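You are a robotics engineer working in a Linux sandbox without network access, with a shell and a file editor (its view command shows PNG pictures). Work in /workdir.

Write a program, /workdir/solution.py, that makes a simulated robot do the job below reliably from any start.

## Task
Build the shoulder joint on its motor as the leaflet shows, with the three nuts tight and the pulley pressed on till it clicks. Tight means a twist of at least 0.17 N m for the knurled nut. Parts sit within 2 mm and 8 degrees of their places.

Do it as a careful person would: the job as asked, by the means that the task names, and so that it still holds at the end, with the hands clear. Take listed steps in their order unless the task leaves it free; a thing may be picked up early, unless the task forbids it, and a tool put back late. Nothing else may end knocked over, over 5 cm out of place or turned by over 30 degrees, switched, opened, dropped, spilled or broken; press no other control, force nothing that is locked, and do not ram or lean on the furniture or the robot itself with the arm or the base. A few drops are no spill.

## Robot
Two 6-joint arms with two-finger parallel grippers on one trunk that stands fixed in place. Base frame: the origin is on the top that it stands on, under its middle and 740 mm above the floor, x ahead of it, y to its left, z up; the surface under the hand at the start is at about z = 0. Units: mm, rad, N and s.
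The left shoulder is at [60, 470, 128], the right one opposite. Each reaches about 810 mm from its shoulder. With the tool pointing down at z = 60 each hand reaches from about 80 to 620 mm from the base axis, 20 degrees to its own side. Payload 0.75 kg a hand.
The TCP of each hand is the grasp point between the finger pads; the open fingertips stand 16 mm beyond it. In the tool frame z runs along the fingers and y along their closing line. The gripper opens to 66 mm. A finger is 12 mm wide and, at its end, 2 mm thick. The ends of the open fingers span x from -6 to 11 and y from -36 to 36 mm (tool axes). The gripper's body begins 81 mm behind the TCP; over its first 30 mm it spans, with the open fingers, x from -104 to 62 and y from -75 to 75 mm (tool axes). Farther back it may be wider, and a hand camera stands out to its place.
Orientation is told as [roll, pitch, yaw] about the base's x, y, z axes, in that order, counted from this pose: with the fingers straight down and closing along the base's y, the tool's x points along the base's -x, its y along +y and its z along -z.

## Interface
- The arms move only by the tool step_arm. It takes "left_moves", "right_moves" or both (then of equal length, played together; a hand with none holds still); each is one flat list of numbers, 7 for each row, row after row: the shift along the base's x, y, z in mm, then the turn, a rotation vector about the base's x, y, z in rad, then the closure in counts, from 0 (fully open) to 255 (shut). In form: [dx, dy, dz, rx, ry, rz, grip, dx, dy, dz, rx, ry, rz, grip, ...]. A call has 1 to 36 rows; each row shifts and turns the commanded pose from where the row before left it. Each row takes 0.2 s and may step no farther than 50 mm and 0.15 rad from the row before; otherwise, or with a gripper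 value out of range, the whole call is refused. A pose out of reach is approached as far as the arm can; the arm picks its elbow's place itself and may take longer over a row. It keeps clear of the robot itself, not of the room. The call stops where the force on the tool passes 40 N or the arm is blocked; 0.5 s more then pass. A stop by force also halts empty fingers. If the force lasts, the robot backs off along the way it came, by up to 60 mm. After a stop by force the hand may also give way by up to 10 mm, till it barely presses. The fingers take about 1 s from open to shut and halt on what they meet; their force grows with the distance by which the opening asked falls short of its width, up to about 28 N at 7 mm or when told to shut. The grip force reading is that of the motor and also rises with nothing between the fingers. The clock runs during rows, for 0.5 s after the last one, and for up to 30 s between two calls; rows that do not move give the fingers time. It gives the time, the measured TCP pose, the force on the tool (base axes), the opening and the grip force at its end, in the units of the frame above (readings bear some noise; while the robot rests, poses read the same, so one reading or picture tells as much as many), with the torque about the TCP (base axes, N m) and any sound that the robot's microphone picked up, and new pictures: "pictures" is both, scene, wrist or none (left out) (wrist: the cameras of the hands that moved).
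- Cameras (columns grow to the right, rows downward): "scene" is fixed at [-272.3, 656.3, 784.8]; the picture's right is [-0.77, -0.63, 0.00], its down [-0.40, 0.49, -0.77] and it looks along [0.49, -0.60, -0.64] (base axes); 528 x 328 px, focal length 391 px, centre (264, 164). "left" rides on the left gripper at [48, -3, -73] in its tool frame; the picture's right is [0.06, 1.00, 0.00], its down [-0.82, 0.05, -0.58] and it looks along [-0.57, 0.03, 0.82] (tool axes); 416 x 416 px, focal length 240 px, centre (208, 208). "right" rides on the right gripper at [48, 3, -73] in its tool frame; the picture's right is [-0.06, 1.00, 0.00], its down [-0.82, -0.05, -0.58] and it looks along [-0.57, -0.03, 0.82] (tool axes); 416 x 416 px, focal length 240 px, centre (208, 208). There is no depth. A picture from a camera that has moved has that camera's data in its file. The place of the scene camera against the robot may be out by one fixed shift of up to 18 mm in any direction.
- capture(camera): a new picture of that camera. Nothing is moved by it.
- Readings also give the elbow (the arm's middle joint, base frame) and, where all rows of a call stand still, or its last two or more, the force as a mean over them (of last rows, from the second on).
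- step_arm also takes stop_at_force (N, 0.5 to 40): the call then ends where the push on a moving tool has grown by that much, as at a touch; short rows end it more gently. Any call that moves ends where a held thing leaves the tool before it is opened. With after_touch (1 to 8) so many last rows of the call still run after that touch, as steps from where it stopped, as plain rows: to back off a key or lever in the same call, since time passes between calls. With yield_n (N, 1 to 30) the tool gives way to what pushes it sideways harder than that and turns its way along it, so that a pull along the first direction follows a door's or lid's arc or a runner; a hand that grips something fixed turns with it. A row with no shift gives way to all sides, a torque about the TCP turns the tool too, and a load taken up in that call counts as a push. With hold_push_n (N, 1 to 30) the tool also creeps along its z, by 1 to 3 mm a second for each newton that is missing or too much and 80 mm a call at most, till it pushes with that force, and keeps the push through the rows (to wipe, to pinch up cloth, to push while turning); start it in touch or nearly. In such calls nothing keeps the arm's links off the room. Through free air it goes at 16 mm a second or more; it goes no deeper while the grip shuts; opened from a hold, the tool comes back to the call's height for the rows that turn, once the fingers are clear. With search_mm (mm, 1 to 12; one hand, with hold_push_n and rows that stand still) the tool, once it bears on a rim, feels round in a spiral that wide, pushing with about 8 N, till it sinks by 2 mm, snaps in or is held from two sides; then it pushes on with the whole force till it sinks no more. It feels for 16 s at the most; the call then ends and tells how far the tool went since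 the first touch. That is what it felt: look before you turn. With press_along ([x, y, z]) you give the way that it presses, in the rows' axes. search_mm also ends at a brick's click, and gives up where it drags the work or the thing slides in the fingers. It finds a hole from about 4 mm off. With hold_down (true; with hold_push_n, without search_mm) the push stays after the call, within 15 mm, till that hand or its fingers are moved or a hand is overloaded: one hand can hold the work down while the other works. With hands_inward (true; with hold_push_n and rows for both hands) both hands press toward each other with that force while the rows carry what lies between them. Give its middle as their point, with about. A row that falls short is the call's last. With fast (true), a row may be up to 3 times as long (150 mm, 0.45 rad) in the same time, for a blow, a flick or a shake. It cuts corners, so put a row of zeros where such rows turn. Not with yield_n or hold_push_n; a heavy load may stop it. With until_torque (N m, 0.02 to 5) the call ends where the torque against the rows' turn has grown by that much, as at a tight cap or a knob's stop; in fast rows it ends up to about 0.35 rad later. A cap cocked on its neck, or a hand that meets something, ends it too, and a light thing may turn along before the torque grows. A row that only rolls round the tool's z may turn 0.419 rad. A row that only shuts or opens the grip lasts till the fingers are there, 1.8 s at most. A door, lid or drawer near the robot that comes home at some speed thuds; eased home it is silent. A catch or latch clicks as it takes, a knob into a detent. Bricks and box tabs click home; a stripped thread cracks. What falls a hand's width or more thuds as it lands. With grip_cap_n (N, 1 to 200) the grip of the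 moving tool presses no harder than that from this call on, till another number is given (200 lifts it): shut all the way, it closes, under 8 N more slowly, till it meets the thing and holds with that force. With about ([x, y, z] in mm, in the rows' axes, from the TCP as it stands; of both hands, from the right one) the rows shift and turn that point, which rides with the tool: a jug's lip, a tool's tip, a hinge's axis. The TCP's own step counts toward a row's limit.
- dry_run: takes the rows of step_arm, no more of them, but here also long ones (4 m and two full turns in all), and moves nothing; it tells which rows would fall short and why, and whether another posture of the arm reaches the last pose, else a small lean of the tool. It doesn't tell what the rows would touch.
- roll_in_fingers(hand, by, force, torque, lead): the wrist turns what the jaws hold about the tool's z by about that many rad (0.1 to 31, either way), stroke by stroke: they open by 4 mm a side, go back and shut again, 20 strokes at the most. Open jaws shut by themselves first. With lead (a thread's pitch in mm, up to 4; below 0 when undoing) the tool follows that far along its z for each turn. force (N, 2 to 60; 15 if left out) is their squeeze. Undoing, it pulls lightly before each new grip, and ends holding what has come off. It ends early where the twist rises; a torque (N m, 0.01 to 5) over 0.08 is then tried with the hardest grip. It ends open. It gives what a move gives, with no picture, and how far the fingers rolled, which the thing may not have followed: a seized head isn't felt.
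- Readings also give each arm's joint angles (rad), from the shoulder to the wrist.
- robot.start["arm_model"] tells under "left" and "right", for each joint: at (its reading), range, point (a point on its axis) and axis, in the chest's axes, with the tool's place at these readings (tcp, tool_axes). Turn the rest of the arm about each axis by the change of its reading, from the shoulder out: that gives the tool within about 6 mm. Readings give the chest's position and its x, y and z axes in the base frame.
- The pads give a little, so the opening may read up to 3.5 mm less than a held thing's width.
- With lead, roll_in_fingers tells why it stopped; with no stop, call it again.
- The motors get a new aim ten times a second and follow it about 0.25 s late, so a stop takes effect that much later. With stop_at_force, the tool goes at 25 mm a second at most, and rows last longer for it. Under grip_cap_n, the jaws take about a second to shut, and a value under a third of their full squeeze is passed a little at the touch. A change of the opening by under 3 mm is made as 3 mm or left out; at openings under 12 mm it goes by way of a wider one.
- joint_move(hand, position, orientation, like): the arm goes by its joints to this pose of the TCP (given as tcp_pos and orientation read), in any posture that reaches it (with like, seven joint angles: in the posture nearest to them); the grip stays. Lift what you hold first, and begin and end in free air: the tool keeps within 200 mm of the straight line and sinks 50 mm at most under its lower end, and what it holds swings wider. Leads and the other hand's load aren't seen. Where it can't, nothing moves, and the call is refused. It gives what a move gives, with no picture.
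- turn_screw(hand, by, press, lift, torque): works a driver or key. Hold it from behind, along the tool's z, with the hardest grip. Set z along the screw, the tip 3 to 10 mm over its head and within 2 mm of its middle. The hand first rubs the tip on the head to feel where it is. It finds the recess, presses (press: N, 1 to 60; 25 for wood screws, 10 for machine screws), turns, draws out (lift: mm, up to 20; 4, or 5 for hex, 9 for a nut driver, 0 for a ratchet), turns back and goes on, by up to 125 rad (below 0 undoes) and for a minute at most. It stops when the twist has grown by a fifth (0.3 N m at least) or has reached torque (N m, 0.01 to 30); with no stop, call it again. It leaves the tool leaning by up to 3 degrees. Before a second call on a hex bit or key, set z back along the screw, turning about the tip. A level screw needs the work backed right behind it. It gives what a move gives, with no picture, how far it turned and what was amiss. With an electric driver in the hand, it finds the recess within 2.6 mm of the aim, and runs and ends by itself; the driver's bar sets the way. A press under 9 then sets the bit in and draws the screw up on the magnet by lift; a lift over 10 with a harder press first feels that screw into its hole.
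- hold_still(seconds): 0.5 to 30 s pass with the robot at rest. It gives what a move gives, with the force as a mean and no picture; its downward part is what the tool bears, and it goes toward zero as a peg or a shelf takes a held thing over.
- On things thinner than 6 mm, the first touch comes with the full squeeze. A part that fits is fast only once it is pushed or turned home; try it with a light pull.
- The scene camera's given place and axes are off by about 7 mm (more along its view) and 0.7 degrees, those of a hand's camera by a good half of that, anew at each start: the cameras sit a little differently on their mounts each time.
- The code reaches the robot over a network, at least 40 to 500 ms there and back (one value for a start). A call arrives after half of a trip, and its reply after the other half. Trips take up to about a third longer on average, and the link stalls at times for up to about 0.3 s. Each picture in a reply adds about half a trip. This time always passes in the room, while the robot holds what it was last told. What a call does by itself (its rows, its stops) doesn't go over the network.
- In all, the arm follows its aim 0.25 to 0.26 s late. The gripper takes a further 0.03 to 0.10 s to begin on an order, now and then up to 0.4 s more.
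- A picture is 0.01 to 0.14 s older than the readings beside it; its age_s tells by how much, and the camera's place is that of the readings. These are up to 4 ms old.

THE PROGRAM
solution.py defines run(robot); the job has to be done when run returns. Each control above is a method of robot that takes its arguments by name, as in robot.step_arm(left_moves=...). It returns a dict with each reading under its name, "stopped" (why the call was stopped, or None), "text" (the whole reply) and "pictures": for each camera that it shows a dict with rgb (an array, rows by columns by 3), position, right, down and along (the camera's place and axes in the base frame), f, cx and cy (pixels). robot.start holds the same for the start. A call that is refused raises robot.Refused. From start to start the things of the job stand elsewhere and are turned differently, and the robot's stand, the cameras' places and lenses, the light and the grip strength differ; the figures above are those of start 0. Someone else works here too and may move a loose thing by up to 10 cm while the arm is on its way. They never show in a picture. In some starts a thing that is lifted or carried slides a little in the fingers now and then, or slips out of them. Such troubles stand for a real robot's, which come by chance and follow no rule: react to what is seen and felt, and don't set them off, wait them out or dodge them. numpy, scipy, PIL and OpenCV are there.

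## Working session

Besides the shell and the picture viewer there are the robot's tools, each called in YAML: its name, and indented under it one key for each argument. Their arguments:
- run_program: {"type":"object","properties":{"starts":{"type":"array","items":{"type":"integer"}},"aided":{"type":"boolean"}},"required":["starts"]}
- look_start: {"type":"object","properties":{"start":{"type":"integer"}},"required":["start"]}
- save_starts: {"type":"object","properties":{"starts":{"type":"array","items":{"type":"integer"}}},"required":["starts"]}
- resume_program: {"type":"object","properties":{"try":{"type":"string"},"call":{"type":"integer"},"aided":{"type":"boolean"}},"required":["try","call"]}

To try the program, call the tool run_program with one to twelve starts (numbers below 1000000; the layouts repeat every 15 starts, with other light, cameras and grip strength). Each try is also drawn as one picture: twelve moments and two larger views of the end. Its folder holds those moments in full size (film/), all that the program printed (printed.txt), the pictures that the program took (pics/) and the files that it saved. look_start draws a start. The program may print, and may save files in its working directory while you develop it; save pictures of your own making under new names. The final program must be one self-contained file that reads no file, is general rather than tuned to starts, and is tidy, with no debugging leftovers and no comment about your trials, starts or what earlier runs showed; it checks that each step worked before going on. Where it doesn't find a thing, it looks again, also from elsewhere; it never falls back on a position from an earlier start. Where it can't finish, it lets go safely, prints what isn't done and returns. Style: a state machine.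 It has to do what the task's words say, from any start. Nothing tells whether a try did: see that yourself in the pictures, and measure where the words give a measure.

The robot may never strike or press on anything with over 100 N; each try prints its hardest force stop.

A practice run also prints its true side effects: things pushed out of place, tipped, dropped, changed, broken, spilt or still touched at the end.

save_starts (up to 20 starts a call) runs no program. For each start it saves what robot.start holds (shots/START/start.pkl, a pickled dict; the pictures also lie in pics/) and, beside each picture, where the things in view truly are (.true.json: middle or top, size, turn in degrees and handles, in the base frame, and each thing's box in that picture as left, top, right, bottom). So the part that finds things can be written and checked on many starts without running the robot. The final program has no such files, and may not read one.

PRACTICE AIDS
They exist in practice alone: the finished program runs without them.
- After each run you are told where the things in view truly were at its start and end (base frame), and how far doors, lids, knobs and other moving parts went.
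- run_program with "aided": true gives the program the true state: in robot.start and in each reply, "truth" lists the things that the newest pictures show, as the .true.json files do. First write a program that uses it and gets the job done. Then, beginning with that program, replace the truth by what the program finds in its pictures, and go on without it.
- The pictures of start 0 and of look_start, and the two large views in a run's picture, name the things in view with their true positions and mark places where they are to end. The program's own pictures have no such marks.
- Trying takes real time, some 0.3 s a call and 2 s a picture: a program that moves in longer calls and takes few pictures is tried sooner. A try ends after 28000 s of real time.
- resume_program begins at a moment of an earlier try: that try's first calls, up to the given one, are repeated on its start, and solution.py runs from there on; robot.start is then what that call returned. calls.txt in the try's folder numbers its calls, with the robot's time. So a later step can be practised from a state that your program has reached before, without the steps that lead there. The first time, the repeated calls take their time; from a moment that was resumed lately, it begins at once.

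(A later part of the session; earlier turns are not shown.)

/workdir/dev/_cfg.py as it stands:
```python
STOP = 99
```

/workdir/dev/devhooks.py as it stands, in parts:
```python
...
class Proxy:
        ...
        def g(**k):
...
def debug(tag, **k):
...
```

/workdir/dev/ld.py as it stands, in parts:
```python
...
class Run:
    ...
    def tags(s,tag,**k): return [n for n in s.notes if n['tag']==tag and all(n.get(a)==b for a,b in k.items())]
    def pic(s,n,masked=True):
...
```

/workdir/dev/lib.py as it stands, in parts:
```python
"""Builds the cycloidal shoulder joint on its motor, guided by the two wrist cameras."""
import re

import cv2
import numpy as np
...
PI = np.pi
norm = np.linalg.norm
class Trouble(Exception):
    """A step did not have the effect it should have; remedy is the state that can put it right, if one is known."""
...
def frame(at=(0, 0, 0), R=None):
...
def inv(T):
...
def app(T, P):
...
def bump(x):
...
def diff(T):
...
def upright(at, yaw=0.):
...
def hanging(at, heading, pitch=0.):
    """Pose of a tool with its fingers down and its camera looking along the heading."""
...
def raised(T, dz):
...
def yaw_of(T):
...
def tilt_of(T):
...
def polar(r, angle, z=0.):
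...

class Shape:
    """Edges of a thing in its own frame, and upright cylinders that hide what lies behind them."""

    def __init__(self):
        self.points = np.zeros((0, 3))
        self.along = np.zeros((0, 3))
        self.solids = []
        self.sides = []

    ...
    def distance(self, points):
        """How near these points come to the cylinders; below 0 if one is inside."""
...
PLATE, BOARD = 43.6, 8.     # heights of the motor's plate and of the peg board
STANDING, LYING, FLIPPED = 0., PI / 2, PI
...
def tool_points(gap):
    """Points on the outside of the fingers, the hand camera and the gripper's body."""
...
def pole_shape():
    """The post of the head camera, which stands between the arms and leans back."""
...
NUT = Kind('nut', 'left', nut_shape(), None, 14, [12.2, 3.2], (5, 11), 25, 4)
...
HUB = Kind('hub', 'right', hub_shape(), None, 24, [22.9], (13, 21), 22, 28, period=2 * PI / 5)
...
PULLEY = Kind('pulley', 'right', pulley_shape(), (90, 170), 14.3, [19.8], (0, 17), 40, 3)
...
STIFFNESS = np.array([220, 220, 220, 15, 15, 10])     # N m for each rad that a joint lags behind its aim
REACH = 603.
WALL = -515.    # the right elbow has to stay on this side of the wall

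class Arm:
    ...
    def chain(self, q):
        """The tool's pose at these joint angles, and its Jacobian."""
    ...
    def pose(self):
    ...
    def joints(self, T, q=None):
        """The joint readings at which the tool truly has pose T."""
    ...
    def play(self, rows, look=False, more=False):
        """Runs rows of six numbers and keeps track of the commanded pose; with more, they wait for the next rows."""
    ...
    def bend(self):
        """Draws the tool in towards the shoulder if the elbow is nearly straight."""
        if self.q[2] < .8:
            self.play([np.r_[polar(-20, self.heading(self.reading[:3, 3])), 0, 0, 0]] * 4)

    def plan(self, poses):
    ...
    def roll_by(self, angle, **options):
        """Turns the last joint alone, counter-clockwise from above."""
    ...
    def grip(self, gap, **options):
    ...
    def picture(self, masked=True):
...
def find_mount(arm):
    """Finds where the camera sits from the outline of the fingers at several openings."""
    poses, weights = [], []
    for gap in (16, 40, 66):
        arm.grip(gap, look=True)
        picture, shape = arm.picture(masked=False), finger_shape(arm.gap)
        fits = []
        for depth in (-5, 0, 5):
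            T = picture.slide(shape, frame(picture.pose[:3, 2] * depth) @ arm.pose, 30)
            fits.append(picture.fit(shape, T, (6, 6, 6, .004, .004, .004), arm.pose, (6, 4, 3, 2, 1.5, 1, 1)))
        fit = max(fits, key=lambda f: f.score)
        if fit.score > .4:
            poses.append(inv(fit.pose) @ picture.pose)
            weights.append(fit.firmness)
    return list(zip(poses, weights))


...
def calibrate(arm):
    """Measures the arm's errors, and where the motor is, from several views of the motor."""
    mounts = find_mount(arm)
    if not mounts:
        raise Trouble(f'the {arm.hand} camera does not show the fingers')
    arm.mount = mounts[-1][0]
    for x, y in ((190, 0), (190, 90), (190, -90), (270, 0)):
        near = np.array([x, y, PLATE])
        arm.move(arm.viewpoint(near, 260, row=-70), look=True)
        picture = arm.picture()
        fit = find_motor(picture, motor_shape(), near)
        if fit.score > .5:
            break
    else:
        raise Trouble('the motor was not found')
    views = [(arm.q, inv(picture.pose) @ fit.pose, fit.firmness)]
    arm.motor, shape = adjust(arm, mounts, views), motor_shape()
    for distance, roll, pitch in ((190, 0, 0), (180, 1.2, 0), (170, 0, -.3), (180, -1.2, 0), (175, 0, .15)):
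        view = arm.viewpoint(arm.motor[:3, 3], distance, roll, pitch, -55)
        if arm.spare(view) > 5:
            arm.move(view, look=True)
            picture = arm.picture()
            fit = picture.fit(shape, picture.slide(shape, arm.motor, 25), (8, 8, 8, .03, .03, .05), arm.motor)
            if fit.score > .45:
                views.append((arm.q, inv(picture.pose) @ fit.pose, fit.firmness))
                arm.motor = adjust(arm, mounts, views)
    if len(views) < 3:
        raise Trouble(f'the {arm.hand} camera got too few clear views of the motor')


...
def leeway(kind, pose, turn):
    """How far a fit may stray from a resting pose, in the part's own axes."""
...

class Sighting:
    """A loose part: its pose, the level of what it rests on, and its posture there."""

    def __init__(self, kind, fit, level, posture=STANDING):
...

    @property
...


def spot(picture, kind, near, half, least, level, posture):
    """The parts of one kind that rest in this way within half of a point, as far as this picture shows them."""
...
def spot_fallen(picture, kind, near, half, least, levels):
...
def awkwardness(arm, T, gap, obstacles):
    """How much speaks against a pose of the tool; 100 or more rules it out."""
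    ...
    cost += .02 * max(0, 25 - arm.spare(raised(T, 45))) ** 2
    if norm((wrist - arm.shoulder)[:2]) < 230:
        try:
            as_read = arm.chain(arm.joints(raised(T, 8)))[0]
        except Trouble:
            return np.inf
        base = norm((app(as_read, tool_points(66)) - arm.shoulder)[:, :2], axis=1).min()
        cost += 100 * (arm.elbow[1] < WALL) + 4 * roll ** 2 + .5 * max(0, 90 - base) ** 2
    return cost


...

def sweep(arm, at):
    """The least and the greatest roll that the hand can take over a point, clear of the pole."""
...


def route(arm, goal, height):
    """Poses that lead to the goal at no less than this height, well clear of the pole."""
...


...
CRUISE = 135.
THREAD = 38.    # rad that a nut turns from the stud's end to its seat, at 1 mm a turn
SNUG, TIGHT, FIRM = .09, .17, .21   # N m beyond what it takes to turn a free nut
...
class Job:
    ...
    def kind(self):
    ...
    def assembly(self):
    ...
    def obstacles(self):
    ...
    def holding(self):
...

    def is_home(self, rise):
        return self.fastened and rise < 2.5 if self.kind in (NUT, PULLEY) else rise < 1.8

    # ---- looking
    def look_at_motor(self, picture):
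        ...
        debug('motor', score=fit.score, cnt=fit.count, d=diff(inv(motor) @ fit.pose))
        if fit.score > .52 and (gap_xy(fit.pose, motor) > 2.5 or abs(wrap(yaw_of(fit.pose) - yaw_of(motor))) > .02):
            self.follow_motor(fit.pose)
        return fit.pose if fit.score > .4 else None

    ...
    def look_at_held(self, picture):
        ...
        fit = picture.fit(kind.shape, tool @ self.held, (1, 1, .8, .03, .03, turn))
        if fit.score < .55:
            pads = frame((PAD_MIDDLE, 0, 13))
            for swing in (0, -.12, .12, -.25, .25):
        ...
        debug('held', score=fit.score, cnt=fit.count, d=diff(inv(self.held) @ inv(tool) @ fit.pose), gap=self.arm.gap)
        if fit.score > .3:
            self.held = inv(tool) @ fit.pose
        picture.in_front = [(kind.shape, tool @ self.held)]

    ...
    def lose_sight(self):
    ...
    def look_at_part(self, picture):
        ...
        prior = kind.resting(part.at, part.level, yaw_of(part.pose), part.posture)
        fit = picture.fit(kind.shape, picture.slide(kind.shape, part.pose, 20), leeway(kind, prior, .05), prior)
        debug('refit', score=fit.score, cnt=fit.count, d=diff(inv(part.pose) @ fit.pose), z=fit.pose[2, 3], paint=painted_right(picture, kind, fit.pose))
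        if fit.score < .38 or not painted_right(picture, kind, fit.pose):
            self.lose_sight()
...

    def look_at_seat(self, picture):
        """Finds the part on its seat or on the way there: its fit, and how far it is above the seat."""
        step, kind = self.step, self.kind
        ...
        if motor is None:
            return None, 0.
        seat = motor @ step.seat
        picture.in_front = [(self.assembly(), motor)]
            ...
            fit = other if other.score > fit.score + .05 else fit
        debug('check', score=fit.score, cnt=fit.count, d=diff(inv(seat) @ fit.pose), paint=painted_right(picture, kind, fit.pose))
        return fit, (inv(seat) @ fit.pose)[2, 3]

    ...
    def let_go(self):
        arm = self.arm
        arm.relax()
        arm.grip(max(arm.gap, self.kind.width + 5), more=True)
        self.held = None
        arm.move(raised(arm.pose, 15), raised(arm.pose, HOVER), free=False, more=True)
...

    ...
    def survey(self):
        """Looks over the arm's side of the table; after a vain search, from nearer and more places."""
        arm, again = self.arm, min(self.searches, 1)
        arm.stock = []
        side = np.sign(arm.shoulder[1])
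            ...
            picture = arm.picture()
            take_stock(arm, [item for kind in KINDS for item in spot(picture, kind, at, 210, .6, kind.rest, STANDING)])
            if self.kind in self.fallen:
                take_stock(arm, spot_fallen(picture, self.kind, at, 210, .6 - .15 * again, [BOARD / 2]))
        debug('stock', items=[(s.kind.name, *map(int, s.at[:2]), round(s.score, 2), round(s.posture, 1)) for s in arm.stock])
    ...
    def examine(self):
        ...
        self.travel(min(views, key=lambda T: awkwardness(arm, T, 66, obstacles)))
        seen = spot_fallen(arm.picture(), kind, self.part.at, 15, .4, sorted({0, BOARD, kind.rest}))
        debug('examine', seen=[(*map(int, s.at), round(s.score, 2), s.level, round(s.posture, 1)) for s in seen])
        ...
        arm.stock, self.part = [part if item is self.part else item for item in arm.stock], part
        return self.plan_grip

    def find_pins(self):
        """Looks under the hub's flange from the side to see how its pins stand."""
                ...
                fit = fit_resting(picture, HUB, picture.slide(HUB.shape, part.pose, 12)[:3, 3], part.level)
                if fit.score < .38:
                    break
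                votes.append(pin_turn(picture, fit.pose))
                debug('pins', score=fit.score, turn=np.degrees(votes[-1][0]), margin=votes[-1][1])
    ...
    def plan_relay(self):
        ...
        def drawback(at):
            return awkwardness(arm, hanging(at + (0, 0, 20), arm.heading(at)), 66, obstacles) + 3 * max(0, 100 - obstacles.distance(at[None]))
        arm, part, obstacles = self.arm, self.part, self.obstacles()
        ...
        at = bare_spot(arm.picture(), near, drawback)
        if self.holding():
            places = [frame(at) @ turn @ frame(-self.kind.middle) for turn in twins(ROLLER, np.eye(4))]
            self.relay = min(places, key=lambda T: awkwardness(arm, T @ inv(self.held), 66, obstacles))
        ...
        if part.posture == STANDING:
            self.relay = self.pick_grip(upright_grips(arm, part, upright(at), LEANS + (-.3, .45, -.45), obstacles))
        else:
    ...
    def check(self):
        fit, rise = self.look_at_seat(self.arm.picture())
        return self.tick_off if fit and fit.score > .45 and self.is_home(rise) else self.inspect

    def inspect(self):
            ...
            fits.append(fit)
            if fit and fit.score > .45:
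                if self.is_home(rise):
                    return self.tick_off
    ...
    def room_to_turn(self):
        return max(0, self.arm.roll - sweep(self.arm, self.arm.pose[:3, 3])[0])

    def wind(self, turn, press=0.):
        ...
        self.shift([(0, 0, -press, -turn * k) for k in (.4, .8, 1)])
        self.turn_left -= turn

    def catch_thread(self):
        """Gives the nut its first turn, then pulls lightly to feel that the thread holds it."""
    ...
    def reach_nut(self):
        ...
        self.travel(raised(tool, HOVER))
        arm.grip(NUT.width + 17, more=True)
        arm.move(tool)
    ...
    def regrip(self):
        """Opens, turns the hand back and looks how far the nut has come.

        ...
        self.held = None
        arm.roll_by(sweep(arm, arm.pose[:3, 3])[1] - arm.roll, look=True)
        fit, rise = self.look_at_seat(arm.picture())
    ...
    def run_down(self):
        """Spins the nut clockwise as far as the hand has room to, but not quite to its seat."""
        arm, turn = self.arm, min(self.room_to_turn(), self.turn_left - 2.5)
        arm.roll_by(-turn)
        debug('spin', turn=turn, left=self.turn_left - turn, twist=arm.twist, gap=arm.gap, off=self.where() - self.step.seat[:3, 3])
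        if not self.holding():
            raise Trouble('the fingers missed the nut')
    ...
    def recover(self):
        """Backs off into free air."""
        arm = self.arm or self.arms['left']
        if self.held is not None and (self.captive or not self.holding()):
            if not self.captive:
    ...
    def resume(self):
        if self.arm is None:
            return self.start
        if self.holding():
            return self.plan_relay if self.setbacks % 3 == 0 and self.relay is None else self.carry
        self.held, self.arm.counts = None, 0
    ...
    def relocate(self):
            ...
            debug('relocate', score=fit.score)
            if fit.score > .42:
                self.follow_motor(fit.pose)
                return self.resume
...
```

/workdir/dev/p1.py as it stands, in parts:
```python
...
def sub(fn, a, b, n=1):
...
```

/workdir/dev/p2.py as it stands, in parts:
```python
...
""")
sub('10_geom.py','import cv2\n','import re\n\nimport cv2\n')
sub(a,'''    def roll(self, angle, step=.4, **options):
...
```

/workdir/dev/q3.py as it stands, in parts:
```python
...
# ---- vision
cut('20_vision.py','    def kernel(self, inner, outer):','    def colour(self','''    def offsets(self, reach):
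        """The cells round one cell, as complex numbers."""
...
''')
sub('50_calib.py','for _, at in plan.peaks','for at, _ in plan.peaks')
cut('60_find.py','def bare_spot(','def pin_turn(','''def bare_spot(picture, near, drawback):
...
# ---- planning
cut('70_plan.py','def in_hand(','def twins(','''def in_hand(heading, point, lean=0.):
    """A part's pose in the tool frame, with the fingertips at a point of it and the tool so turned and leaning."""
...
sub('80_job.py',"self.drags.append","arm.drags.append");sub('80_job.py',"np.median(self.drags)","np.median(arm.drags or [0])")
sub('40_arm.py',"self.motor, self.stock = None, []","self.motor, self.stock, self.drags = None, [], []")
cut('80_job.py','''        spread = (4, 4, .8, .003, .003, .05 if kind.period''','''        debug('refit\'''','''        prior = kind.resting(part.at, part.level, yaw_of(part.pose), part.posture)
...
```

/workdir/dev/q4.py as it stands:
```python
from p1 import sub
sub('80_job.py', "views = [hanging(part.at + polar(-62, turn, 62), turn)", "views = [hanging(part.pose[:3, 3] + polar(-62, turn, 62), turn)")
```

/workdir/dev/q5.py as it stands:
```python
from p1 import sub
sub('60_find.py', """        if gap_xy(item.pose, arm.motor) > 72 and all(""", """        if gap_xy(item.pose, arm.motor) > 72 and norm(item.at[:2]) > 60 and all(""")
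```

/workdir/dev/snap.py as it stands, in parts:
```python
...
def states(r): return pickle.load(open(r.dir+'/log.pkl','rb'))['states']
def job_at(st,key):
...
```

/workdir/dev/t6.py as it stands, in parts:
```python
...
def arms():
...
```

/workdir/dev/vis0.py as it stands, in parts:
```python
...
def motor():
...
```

View /workdir/tmp/m.png

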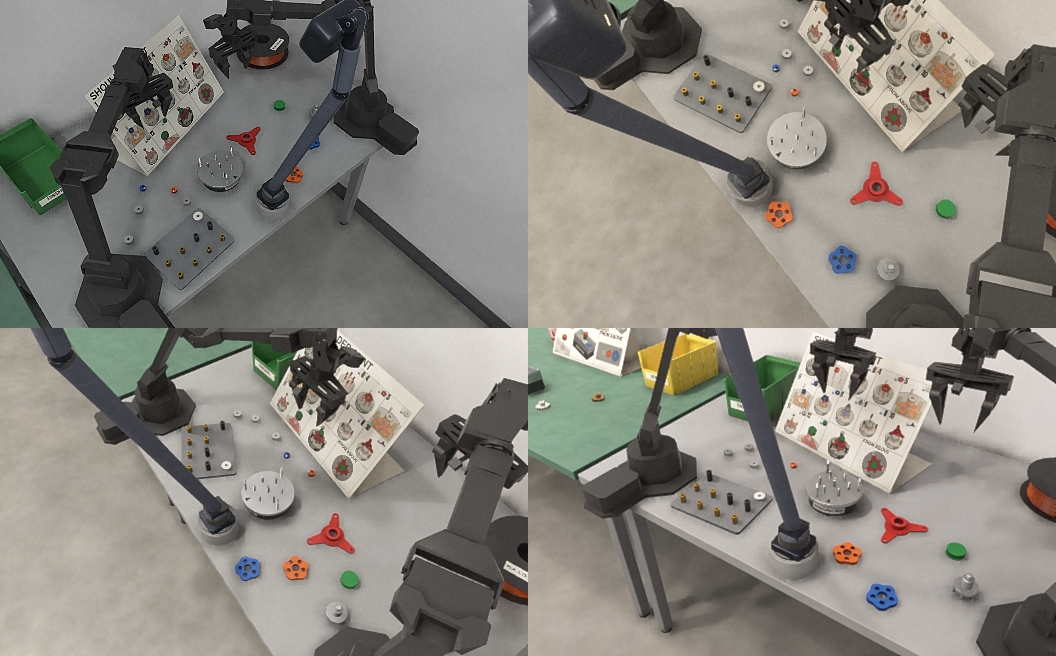

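```bash
cd /workdir/dev; cp -r src src_030; cat > q6.py <<'E'
from p1 import sub
# start-up, wall
sub('40_arm.py', '''        """Draws the tool in towards the shoulder if the elbow is nearly straight."""
        if self.q[2] < .8:
            self.play([np.r_[polar(-20, self.heading(self.reading[:3, 3])), 0, 0, 0]] * 4)
''', '''        """Draws the tool in if the elbow is nearly straight; going down first makes the elbow bend the right way."""
        if self.q[2] < .8:
            heading = self.heading(self.reading[:3, 3])
            self.play([np.r_[polar(-inward, heading, up), 0, 0, 0] for inward, up in [(0, -8)] * 5 + [(20, 8)] * 5])
''')
sub('40_arm.py', "WALL = -515.", "WALL = -505.")
sub('70_plan.py', "    if norm((wrist - arm.shoulder)[:2]) < 230:\n        try:\n            as_read = arm.chain(arm.joints(raised(T, 8)))[0]\n        except Trouble:\n            return np.inf\n",
 "    if norm((wrist - arm.shoulder)[:2]) < 230 or tilt_of(T) > .35:\n        try:\n            q = arm.joints(raised(T, 8))\n        except Trouble:\n            return np.inf\n        as_read = arm.chain(q)[0]\n")
sub('70_plan.py', "cost += 100 * (arm.elbow[1] < WALL) + 4", "cost += 100 * (arm.elbow[1] < WALL or q[4] > WRIST_LIMIT) + 4")
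sub('40_arm.py', "REACH = 603.\n", "REACH, WRIST_LIMIT = 603., 2.05\n")
# sweep
s=open('src/70_plan.py').read(); a=s.index('def sweep'); b=s.index('def route')
s=s[:a]+'''def sweep(arm, gap):
    """The least and the greatest roll that the hand can take where it is, clear of the pole."""
    def clear(roll):
        placed = app(hanging(at, arm.heading(at) + roll), points)
        return pole.distance(placed[fingers]) > 6 and pole.distance(placed[~fingers]) > 15
    pole, points, at = pole_shape(), tool_points(gap), arm.pose[:3, 3]
    fingers = points[:, 2] > -40
    spans = [list(rolls) for free, rolls in groupby(np.arange(-24, 25) / 10, clear) if free]
    span = max((span for span in spans if span[0] - .4 < arm.roll < span[-1] + .4), key=len, default=[arm.roll])
    return span[0], max(span[-1], span[0] + 1.3)


'''+s[b:]
open('src/70_plan.py','w').write(s)
sub('10_geom.py', "import re\n", "import re\nfrom itertools import groupby\n")
J='80_job.py'
sub(J, "sweep(self.arm, self.arm.pose[:3, 3])[0]", "sweep(self.arm, NUT_GAP)[0]")
sub(J, "sweep(arm, arm.pose[:3, 3])[1]", "sweep(arm, NUT_GAP)[1]")
sub(J, "arm.grip(NUT.width + 17, more=True)", "arm.grip(NUT_GAP, more=True)", 2)
sub(J, "THREAD = 38.    # rad", "NUT_GAP = 38.   # the fingers' opening round a nut on its stud\nTHREAD = 38.3   # rad")
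sub(J, """        if fit.score > .45:
            self.turn_left += .4 * (2 * PI * rise - self.turn_left)
        nut = upright(app(fit.pose, (0, 0, max(0, self.turn_left) / (2 * PI) - rise)), yaw_of(arm.pose))
""", """        if fit.score > CLEAR:
            self.turn_left = np.clip(self.turn_left, 2 * PI * (error[2] - 1.4), 2 * PI * (error[2] + 1.4))
        nut = upright(app(fit.pose, (0, 0, max(0, self.turn_left) / (2 * PI) - error[2])), yaw_of(arm.pose))
""")
sub(J, '''"""Opens, turns the hand back and looks how far the nut has come.''', '''"""Opens, turns the hand back and looks whether the nut has come as far as its turns should have taken it.''')
sub(J, """self.turn_left - 2.5)
        arm.roll_by(-turn)
        debug('spin', turn=turn, left=self.turn_left - turn,""", """self.turn_left - 2.5)
        self.turn_left -= turn
        arm.roll_by(-turn)
        debug('spin', turn=turn, left=self.turn_left,""")
sub(J, """        self.turn_left -= turn
        arm.drags.append(arm.twist)
""", """        if arm.gap < NUT.width - 3:
            self.turn_left = 0      # the pads have ridden over the knurls, so it bears already
        arm.drags.append(arm.twist)
""")
# turned parts, thresholds
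sub('60_find.py', "class Sighting:", '''def best_turn(picture, kind, fit, spread):
    """This fit, unless the part clearly fits better when it is turned a little."""
    if not kind.period or kind is HUB:
        return fit
    step = 4 / abs(kind.shape.points[:, :2]).max()
    turns = [upright(kind.middle, side * turn) @ frame(-kind.middle) for turn in np.arange(step, .55, step) for side in (-1, 1)]
    other = max((picture.fit(kind.shape, fit.pose @ turn, spread) for turn in turns), key=lambda other: other.score)
    return other if other.score > fit.score + .04 else fit


class Sighting:''')
sub('20_vision.py', "class Shape:", "FAINT, CLEAR = .3, .37   # scores of a fit that show a thing to be there, and that can be relied on\n\n\nclass Shape:")
sub(J, "if fit.score > .52 and (gap_xy", "if fit.score > CLEAR and (gap_xy")
sub(J, "return fit.pose if fit.score > .4 else None", "return fit.pose if fit.score > FAINT else None")
sub(J, """        if fit.score < .55:
            pads""", """        fit = best_turn(picture, kind, fit, (1, 1, .8, .03, .03, turn))
        if fit.score < .6:
            pads""")
sub(J, "        if fit.score > .3:\n            self.held", "        if fit.score > FAINT:\n            self.held")
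sub(J, """leeway(kind, prior, .05), prior)
""", """leeway(kind, prior, .05), prior)
        fit = best_turn(picture, kind, fit, leeway(kind, prior, .05))
""")
sub(J, "if fit.score < .38 or not painted_right", "if fit.score < FAINT or not painted_right")
sub(J, '''its fit, and how far it is above the seat."""''', '''its fit, and how far it is off the seat."""''')
sub(J, "            return None, 0.\n", "            return None, None\n")
sub(J, """        debug('check', score""", """        fit = best_turn(picture, kind, fit, (.4, .4, 1.5, .01, .01, .03))
        debug('check', score""")
sub(J, "return fit, (inv(seat) @ fit.pose)[2, 3]", "return fit, diff(inv(seat) @ fit.pose)")
sub(J, "fit, rise = self.look_at_seat", "fit, error = self.look_at_seat", 3)
sub(J, "fit.score > .45 and self.is_home(rise)", "fit.score > CLEAR and self.is_home(error)")
sub(J, "            if fit and fit.score > .45:\n                if self.is_home(rise):", "            if fit and fit.score > CLEAR:\n                if self.is_home(error):")
sub(J, """    def is_home(self, rise):
        return self.fastened and rise < 2.5 if self.kind in (NUT, PULLEY) else rise < 1.8
""", """    def is_home(self, error):
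        if self.kind in (NUT, PULLEY):
            return self.fastened and error[2] < 2.5
        return error[2] < 1.8 and abs(error[5]) < .12
""")
sub(J, "spot(picture, kind, at, 210, .6, kind.rest, STANDING)", "spot(picture, kind, at, 210, least, kind.rest, STANDING)")
sub(J, "spot_fallen(picture, self.kind, at, 210, .6 - .15 * again, [BOARD / 2])", "spot_fallen(picture, self.kind, at, 210, least, [BOARD / 2])")
sub(J, "        arm, again = self.arm, min(self.searches, 1)\n", "        arm, again, least = self.arm, min(self.searches, 1), max(.45, .57 - .08 * self.searches)\n")
sub(J, "spot_fallen(arm.picture(), kind, self.part.at, 15, .4,", "spot_fallen(arm.picture(), kind, self.part.at, 15, FAINT,")
sub(J, "            if fit.score > .42:\n                self.follow_motor", "            if fit.score > CLEAR:\n                self.follow_motor")
sub('50_calib.py', "        if fit.score > .4:\n            poses", "        if fit.score > CLEAR:\n            poses")
sub('50_calib.py', "        if fit.score > .5:\n            break", "        if fit.score > .42:\n            break")
sub('50_calib.py', "if fit.score > .45:", "if fit.score > CLEAR:")
# hub
sub(J, """                if fit.score < .38:
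                    break
""", """                if fit.score < FAINT:
                    self.lose_sight()
""")
sub(J, """                    return self.plan_grip
        self.lose_sight()
""", """                    return self.plan_grip
        raise Trouble("the hub's pins cannot be seen where it stands", self.plan_relay)
""")
sub(J, "LEANS + (-.3, .45, -.45)", "LEANS + (.38, -.3, .45, -.45)")
sub(J, "            return awkwardness(arm, hanging(at + (0, 0, 20), arm.heading(at)), 66, obstacles) + 3 * max(0, 100 - obstacles.distance(at[None]))",
       "            crowding = 3 * max(0, 100 - obstacles.distance(at[None])) + .5 * max(0, 260 - norm((at - arm.shoulder)[:2]))\n            return crowding + awkwardness(arm, hanging(at + (0, 0, 20), arm.heading(at)), 66, obstacles)")
sub(J, """        arm = self.arm or self.arms['left']
        if self.held is not None and (self.captive""", """        arm = self.arm
        if arm is None:
            return self.start
        if self.held is not None and (self.captive""")
sub(J, """        if self.arm is None:
            return self.start
        if self.holding():
            return self.plan_relay if""", """        if self.holding():
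            return self.plan_relay if""")
E
python3 q6.py && ./build.sh && grep -h "check score" ../runs/029*/trace.txt | awk '{print $3}' | sed 's/score=//' | sort -n | tr '\n' ' ' | cut -c1-700; echo; python3 t7.py | sed 's/np.float64//g' | cut -c1-120
cat > t9.py <<'E'
from snap import *
import lib,sys
lib.debug=lambda *a,**k: None
for d in sorted(glob.glob('/workdir/runs/030*'))[int(sys.argv[1])::2]:
    r=Run(os.path.basename(d)); st=states(r); ks=list(st)
    for x in r.notes:
        if x['tag'] not in('held','check','refit'): continue
        k=[k for k in ks if k[0]<x['n'] or (x['tag']=='check' and k==(x['n'],'check'))][-1]; job=job_at(st,k); kind=job.kind
        if not kind.period or kind is HUB: continue
        p=r.pic(x['n'])
        if x['tag']=='held':
            if k[1]=='take': continue
            T=p.tool@job.held@bump(x['d']); sp=(1,1,.8,.03,.03,.03)
        elif x['tag']=='refit': T=job.part.pose@bump(x['d']); sp=leeway(kind,T,.05)
        else:
            m=[y for y in r.tags('motor') if y['n']==x['n']][-1]; M=job.arm.motor@bump(m['d']); T=M@job.step.seat@bump(x['d']); p.in_front=[(job.assembly(),M)]; sp=(.4,.4,1.5,.01,.01,.03)
        f=p.fit(kind.shape,T,sp); g=best_turn(p,kind,f,sp)
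        if g is not f: print(d[-2:],x['n'],x['tag'],kind.name,'%.2f -> %.2f'%(f.score,g.score),np.degrees(diff(inv(f.pose)@g.pose)[5]).round(1))
E
python3 t9.py 0 & python3 t9.py 1; wait
```

```text
0.03 0.04 0.04 0.05 0.05 0.05 0.05 0.05 0.05 0.05 0.05 0.06 0.06 0.06 0.06 0.07 0.07 0.07 0.07 0.08 0.08 0.08 0.08 0.09 0.09 0.09 0.09 0.09 0.09 0.10 0.10 0.10 0.10 0.11 0.11 0.11 0.11 0.11 0.11 0.11 0.11 0.11 0.11 0.11 0.11 0.11 0.12 0.12 0.12 0.12 0.13 0.13 0.14 0.14 0.14 0.14 0.14 0.14 0.15 0.15 0.15 0.15 0.15 0.16 0.16 0.16 0.16 0.16 0.16 0.16 0.16 0.16 0.17 0.17 0.17 0.18 0.19 0.19 0.19 0.20 0.20 0.20 0.21 0.21 0.22 0.22 0.23 0.24 0.24 0.25 0.26 0.26 0.30 0.59 0.62 0.63 0.67 0.70 0.73 0.75 0.76 0.78 0.79 0.81 0.82 0.82 0.84 0.85 0.90 

30 [ -13. -253.] views [12, 14, 16, 18, 20, 21] grips [(0, (0.0)), (0, (0.0))] [(0.69, 0.18)]
31 [   5. -318.] views [132, 134, 139, 142, 147, 150] grips [(42, (0.21)), (43, (0.21))] [(0.48, 0.15)]
32 [  11. -254.] views [14, 16, 17, 20, 21, 24] grips [(0, (0.0)), (0, (0.0))] [(0.76, 0.29)]
33 [   5. -219.] views [6, 7, 8, 9, 10, 12] grips [(0, (0.0)), (0, (0.0))] [(0.72, 0.35)]
34 [ 107. -335.] views [152, 152, 154, 166, 199, 286] grips [(61, (0.3)), (61, (0.3))] []
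35 [ 197. -381.] views [35, 43, 51, 81, 138, 141] grips [(14, (0.07)), (14, (0.07))] [(0.62, 0.16)]
37 [   7. -275.] views [21, 21, 25, 25, 35, 35] grips [(0, (0.0)), (0, (0.0))] [(0.75, 0.24)]
38 [ 170. -343.] views [34, 42, 50, 131, 137, 138] grips [(35, (0.14)), (36, (0.14))] [(0.74, 0.32)]
40 [ 103. -336.] views [174, 177, 196, 210, 244, 434] grips [(60, (0.3)), (61, (0.3))] []
41 [ 131. -315.] views [49, 130, 132, 132, 134, 139] grips [(40, (0.14)), (41, (0.14))] [(0.72, 0.17)]
42 [ 111. -319.] views [135, 137, 139, 143, 146, 150] grips [(47, (0.21)), (47, (0.21))] []
43 [ 228. -386.] views [16, 23, 24, 26, 30, 34] grips [(0, (0.0)), (0, (0.0))] [(0.47, 0.1), (0.47, 0.22)]
32 291 held cover 0.48 -> 0.78 6.3
32 292 held cover 0.47 -> 0.78 6.5
32 305 held cover 0.46 -> 0.76 6.3
32 306 held cover 0.47 -> 0.79 6.3
32 321 held cover 0.45 -> 0.76 6.4
32 322 held cover 0.46 -> 0.77 6.3
32 339 held cover 0.46 -> 0.77 6.2
32 344 refit cover 0.52 -> 0.85 5.8
32 345 refit cover 0.51 -> 0.76 6.6
32 352 held cover 0.52 -> 0.77 6.5
32 353 held cover 0.52 -> 0.79 6.3
32 365 check cover 0.47 -> 0.80 11.4
```

```bash
cd /workdir/dev; ls; wc -l src/*; cat x8.py; cat res.py; cat build.sh
```

```text
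_cfg.py
a1.py
a10.py
a11.py
a12.py
a13.py
a14.py
a15.py
a2.py
a3.py
a4.py
a5.py
a6.py
a7.py
a8.py
a9.py
an1.py
an2.py
build.sh
cal.py
cov.py
cov2.py
devhooks.py
dr.py
dr2.py
dr3.py
dr4.py
e1.py
e10.py
e2.py
e3.py
e4.py
e5.py
e6.py
e7.py
e8.py
e9.py
f1.py
f2.py
f3.py
f4.py
f5.py
f6.py
f7.py
f8.py
g1.py
g2.py
g3.py
g4.py
g5.py
g6.py
g7.py
g8.py
h1.py
h2.py
h3.py
h4.py
h5.py
ins.py
k1.py
k2.py
kin.py
ld.py
lib.py
mont.py
p1.py
p2.py
p3.py
p4.py
p5.py
p6.py
pf.py
plot.py
q1.py
q2.py
q3.py
q4.py
q5.py
q6.py
res.py
se.py
sm.py
snap.py
src
src_019
src_024
src_027
src_030
st.py
t1.py
t10.py
t11.py
t12.py
t2.py
t3.py
t4.py
t5.py
t6.py
t7.py
t8.py
t9.py
tr.py
tr.sh
v.py
vis0.py
x1.py
x2.py
x3.py
x4.py
x5.py
x6.py
x7.py
x8.py
xlib.py
  100 src/10_geom.py
  244 src/20_vision.py
  193 src/30_models.py
  274 src/40_arm.py
   85 src/50_calib.py
  102 src/60_find.py
  102 src/70_plan.py
  642 src/80_job.py
 1742 total
_run = run
def run(robot):
    global MAX_REAL
    if 'truth' in robot.start:
        MAX_REAL = 850
        rng = np.random.default_rng(int(abs(robot.start['left_tcp_pos'][0]) * 1000 + abs(robot.start['right_tcp_pos'][2]) * 10))
        _start, _carry = Job.start, Job.carry
        def start(self):
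            self.todo = [STEPS[k] for k in rng.permutation([0, int(rng.choice([1, 12])), 16])]; self.dropped = []
            return _start(self)
        def carry(self):
            if self.kind.name not in self.dropped:
                self.dropped.append(self.kind.name)
                T = self.arm.pose; u = rng.uniform(0, .35) * (rng.random() < .6)
                T = frame(np.r_[u * (self.arm.motor[:2, 3] - T[:2, 3]), 0]) @ raised(T, 60 * (u > 0))
                self.arm.move(T); self.arm.grip(self.kind.width + 3); self.arm.grip(0, look=True)
                debug('dropped', kind=self.kind.name, at=self.arm.pose[:3, 3])
            elif self.relay is None and self.kind is NUT:
                debug('RETAKEN'); home = self.part.pose @ inv(self.held); self.arm.move(raised(home, 1), free=False); self.let_go(); self.todo.pop(0); self.afresh(); return self.next_part
            return _carry(self)
        Job.start, Job.carry = start, carry
    _run(robot)
"""res.py RUN CALL STATE [STOP] -> builds solution.py that resumes there; res.py STOP -> builds one from the start"""
import sys,glob,pickle,zlib,base64,os
a=sys.argv[1:]
if len(a)<3: t='STOP = %s\n'%(a[0] if a else 99)
else:
    st=pickle.load(open(sorted(glob.glob(f'/workdir/runs/{a[0]}*'))[0]+'/log.pkl','rb'))['states']
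    t='RESUME = (%r, %s)\nSTOP = %s\n'%(base64.b64encode(zlib.compress(st[int(a[1]),a[2]])),a[1],a[3] if len(a)>3 else 99)
open('/workdir/dev/_cfg.py','w').write(t);os.system('/workdir/dev/build.sh _cfg.py '+os.environ.get('X',''))
#!/bin/bash
cd /workdir/dev; cat src/*.py > lib.py
if [ -z "$1" ]; then cp lib.py ../solution.py; else cat lib.py devhooks.py "$@" > ../solution.py; fi
python3 -c "import ast;ast.parse(open('/workdir/solution.py').read())"
```

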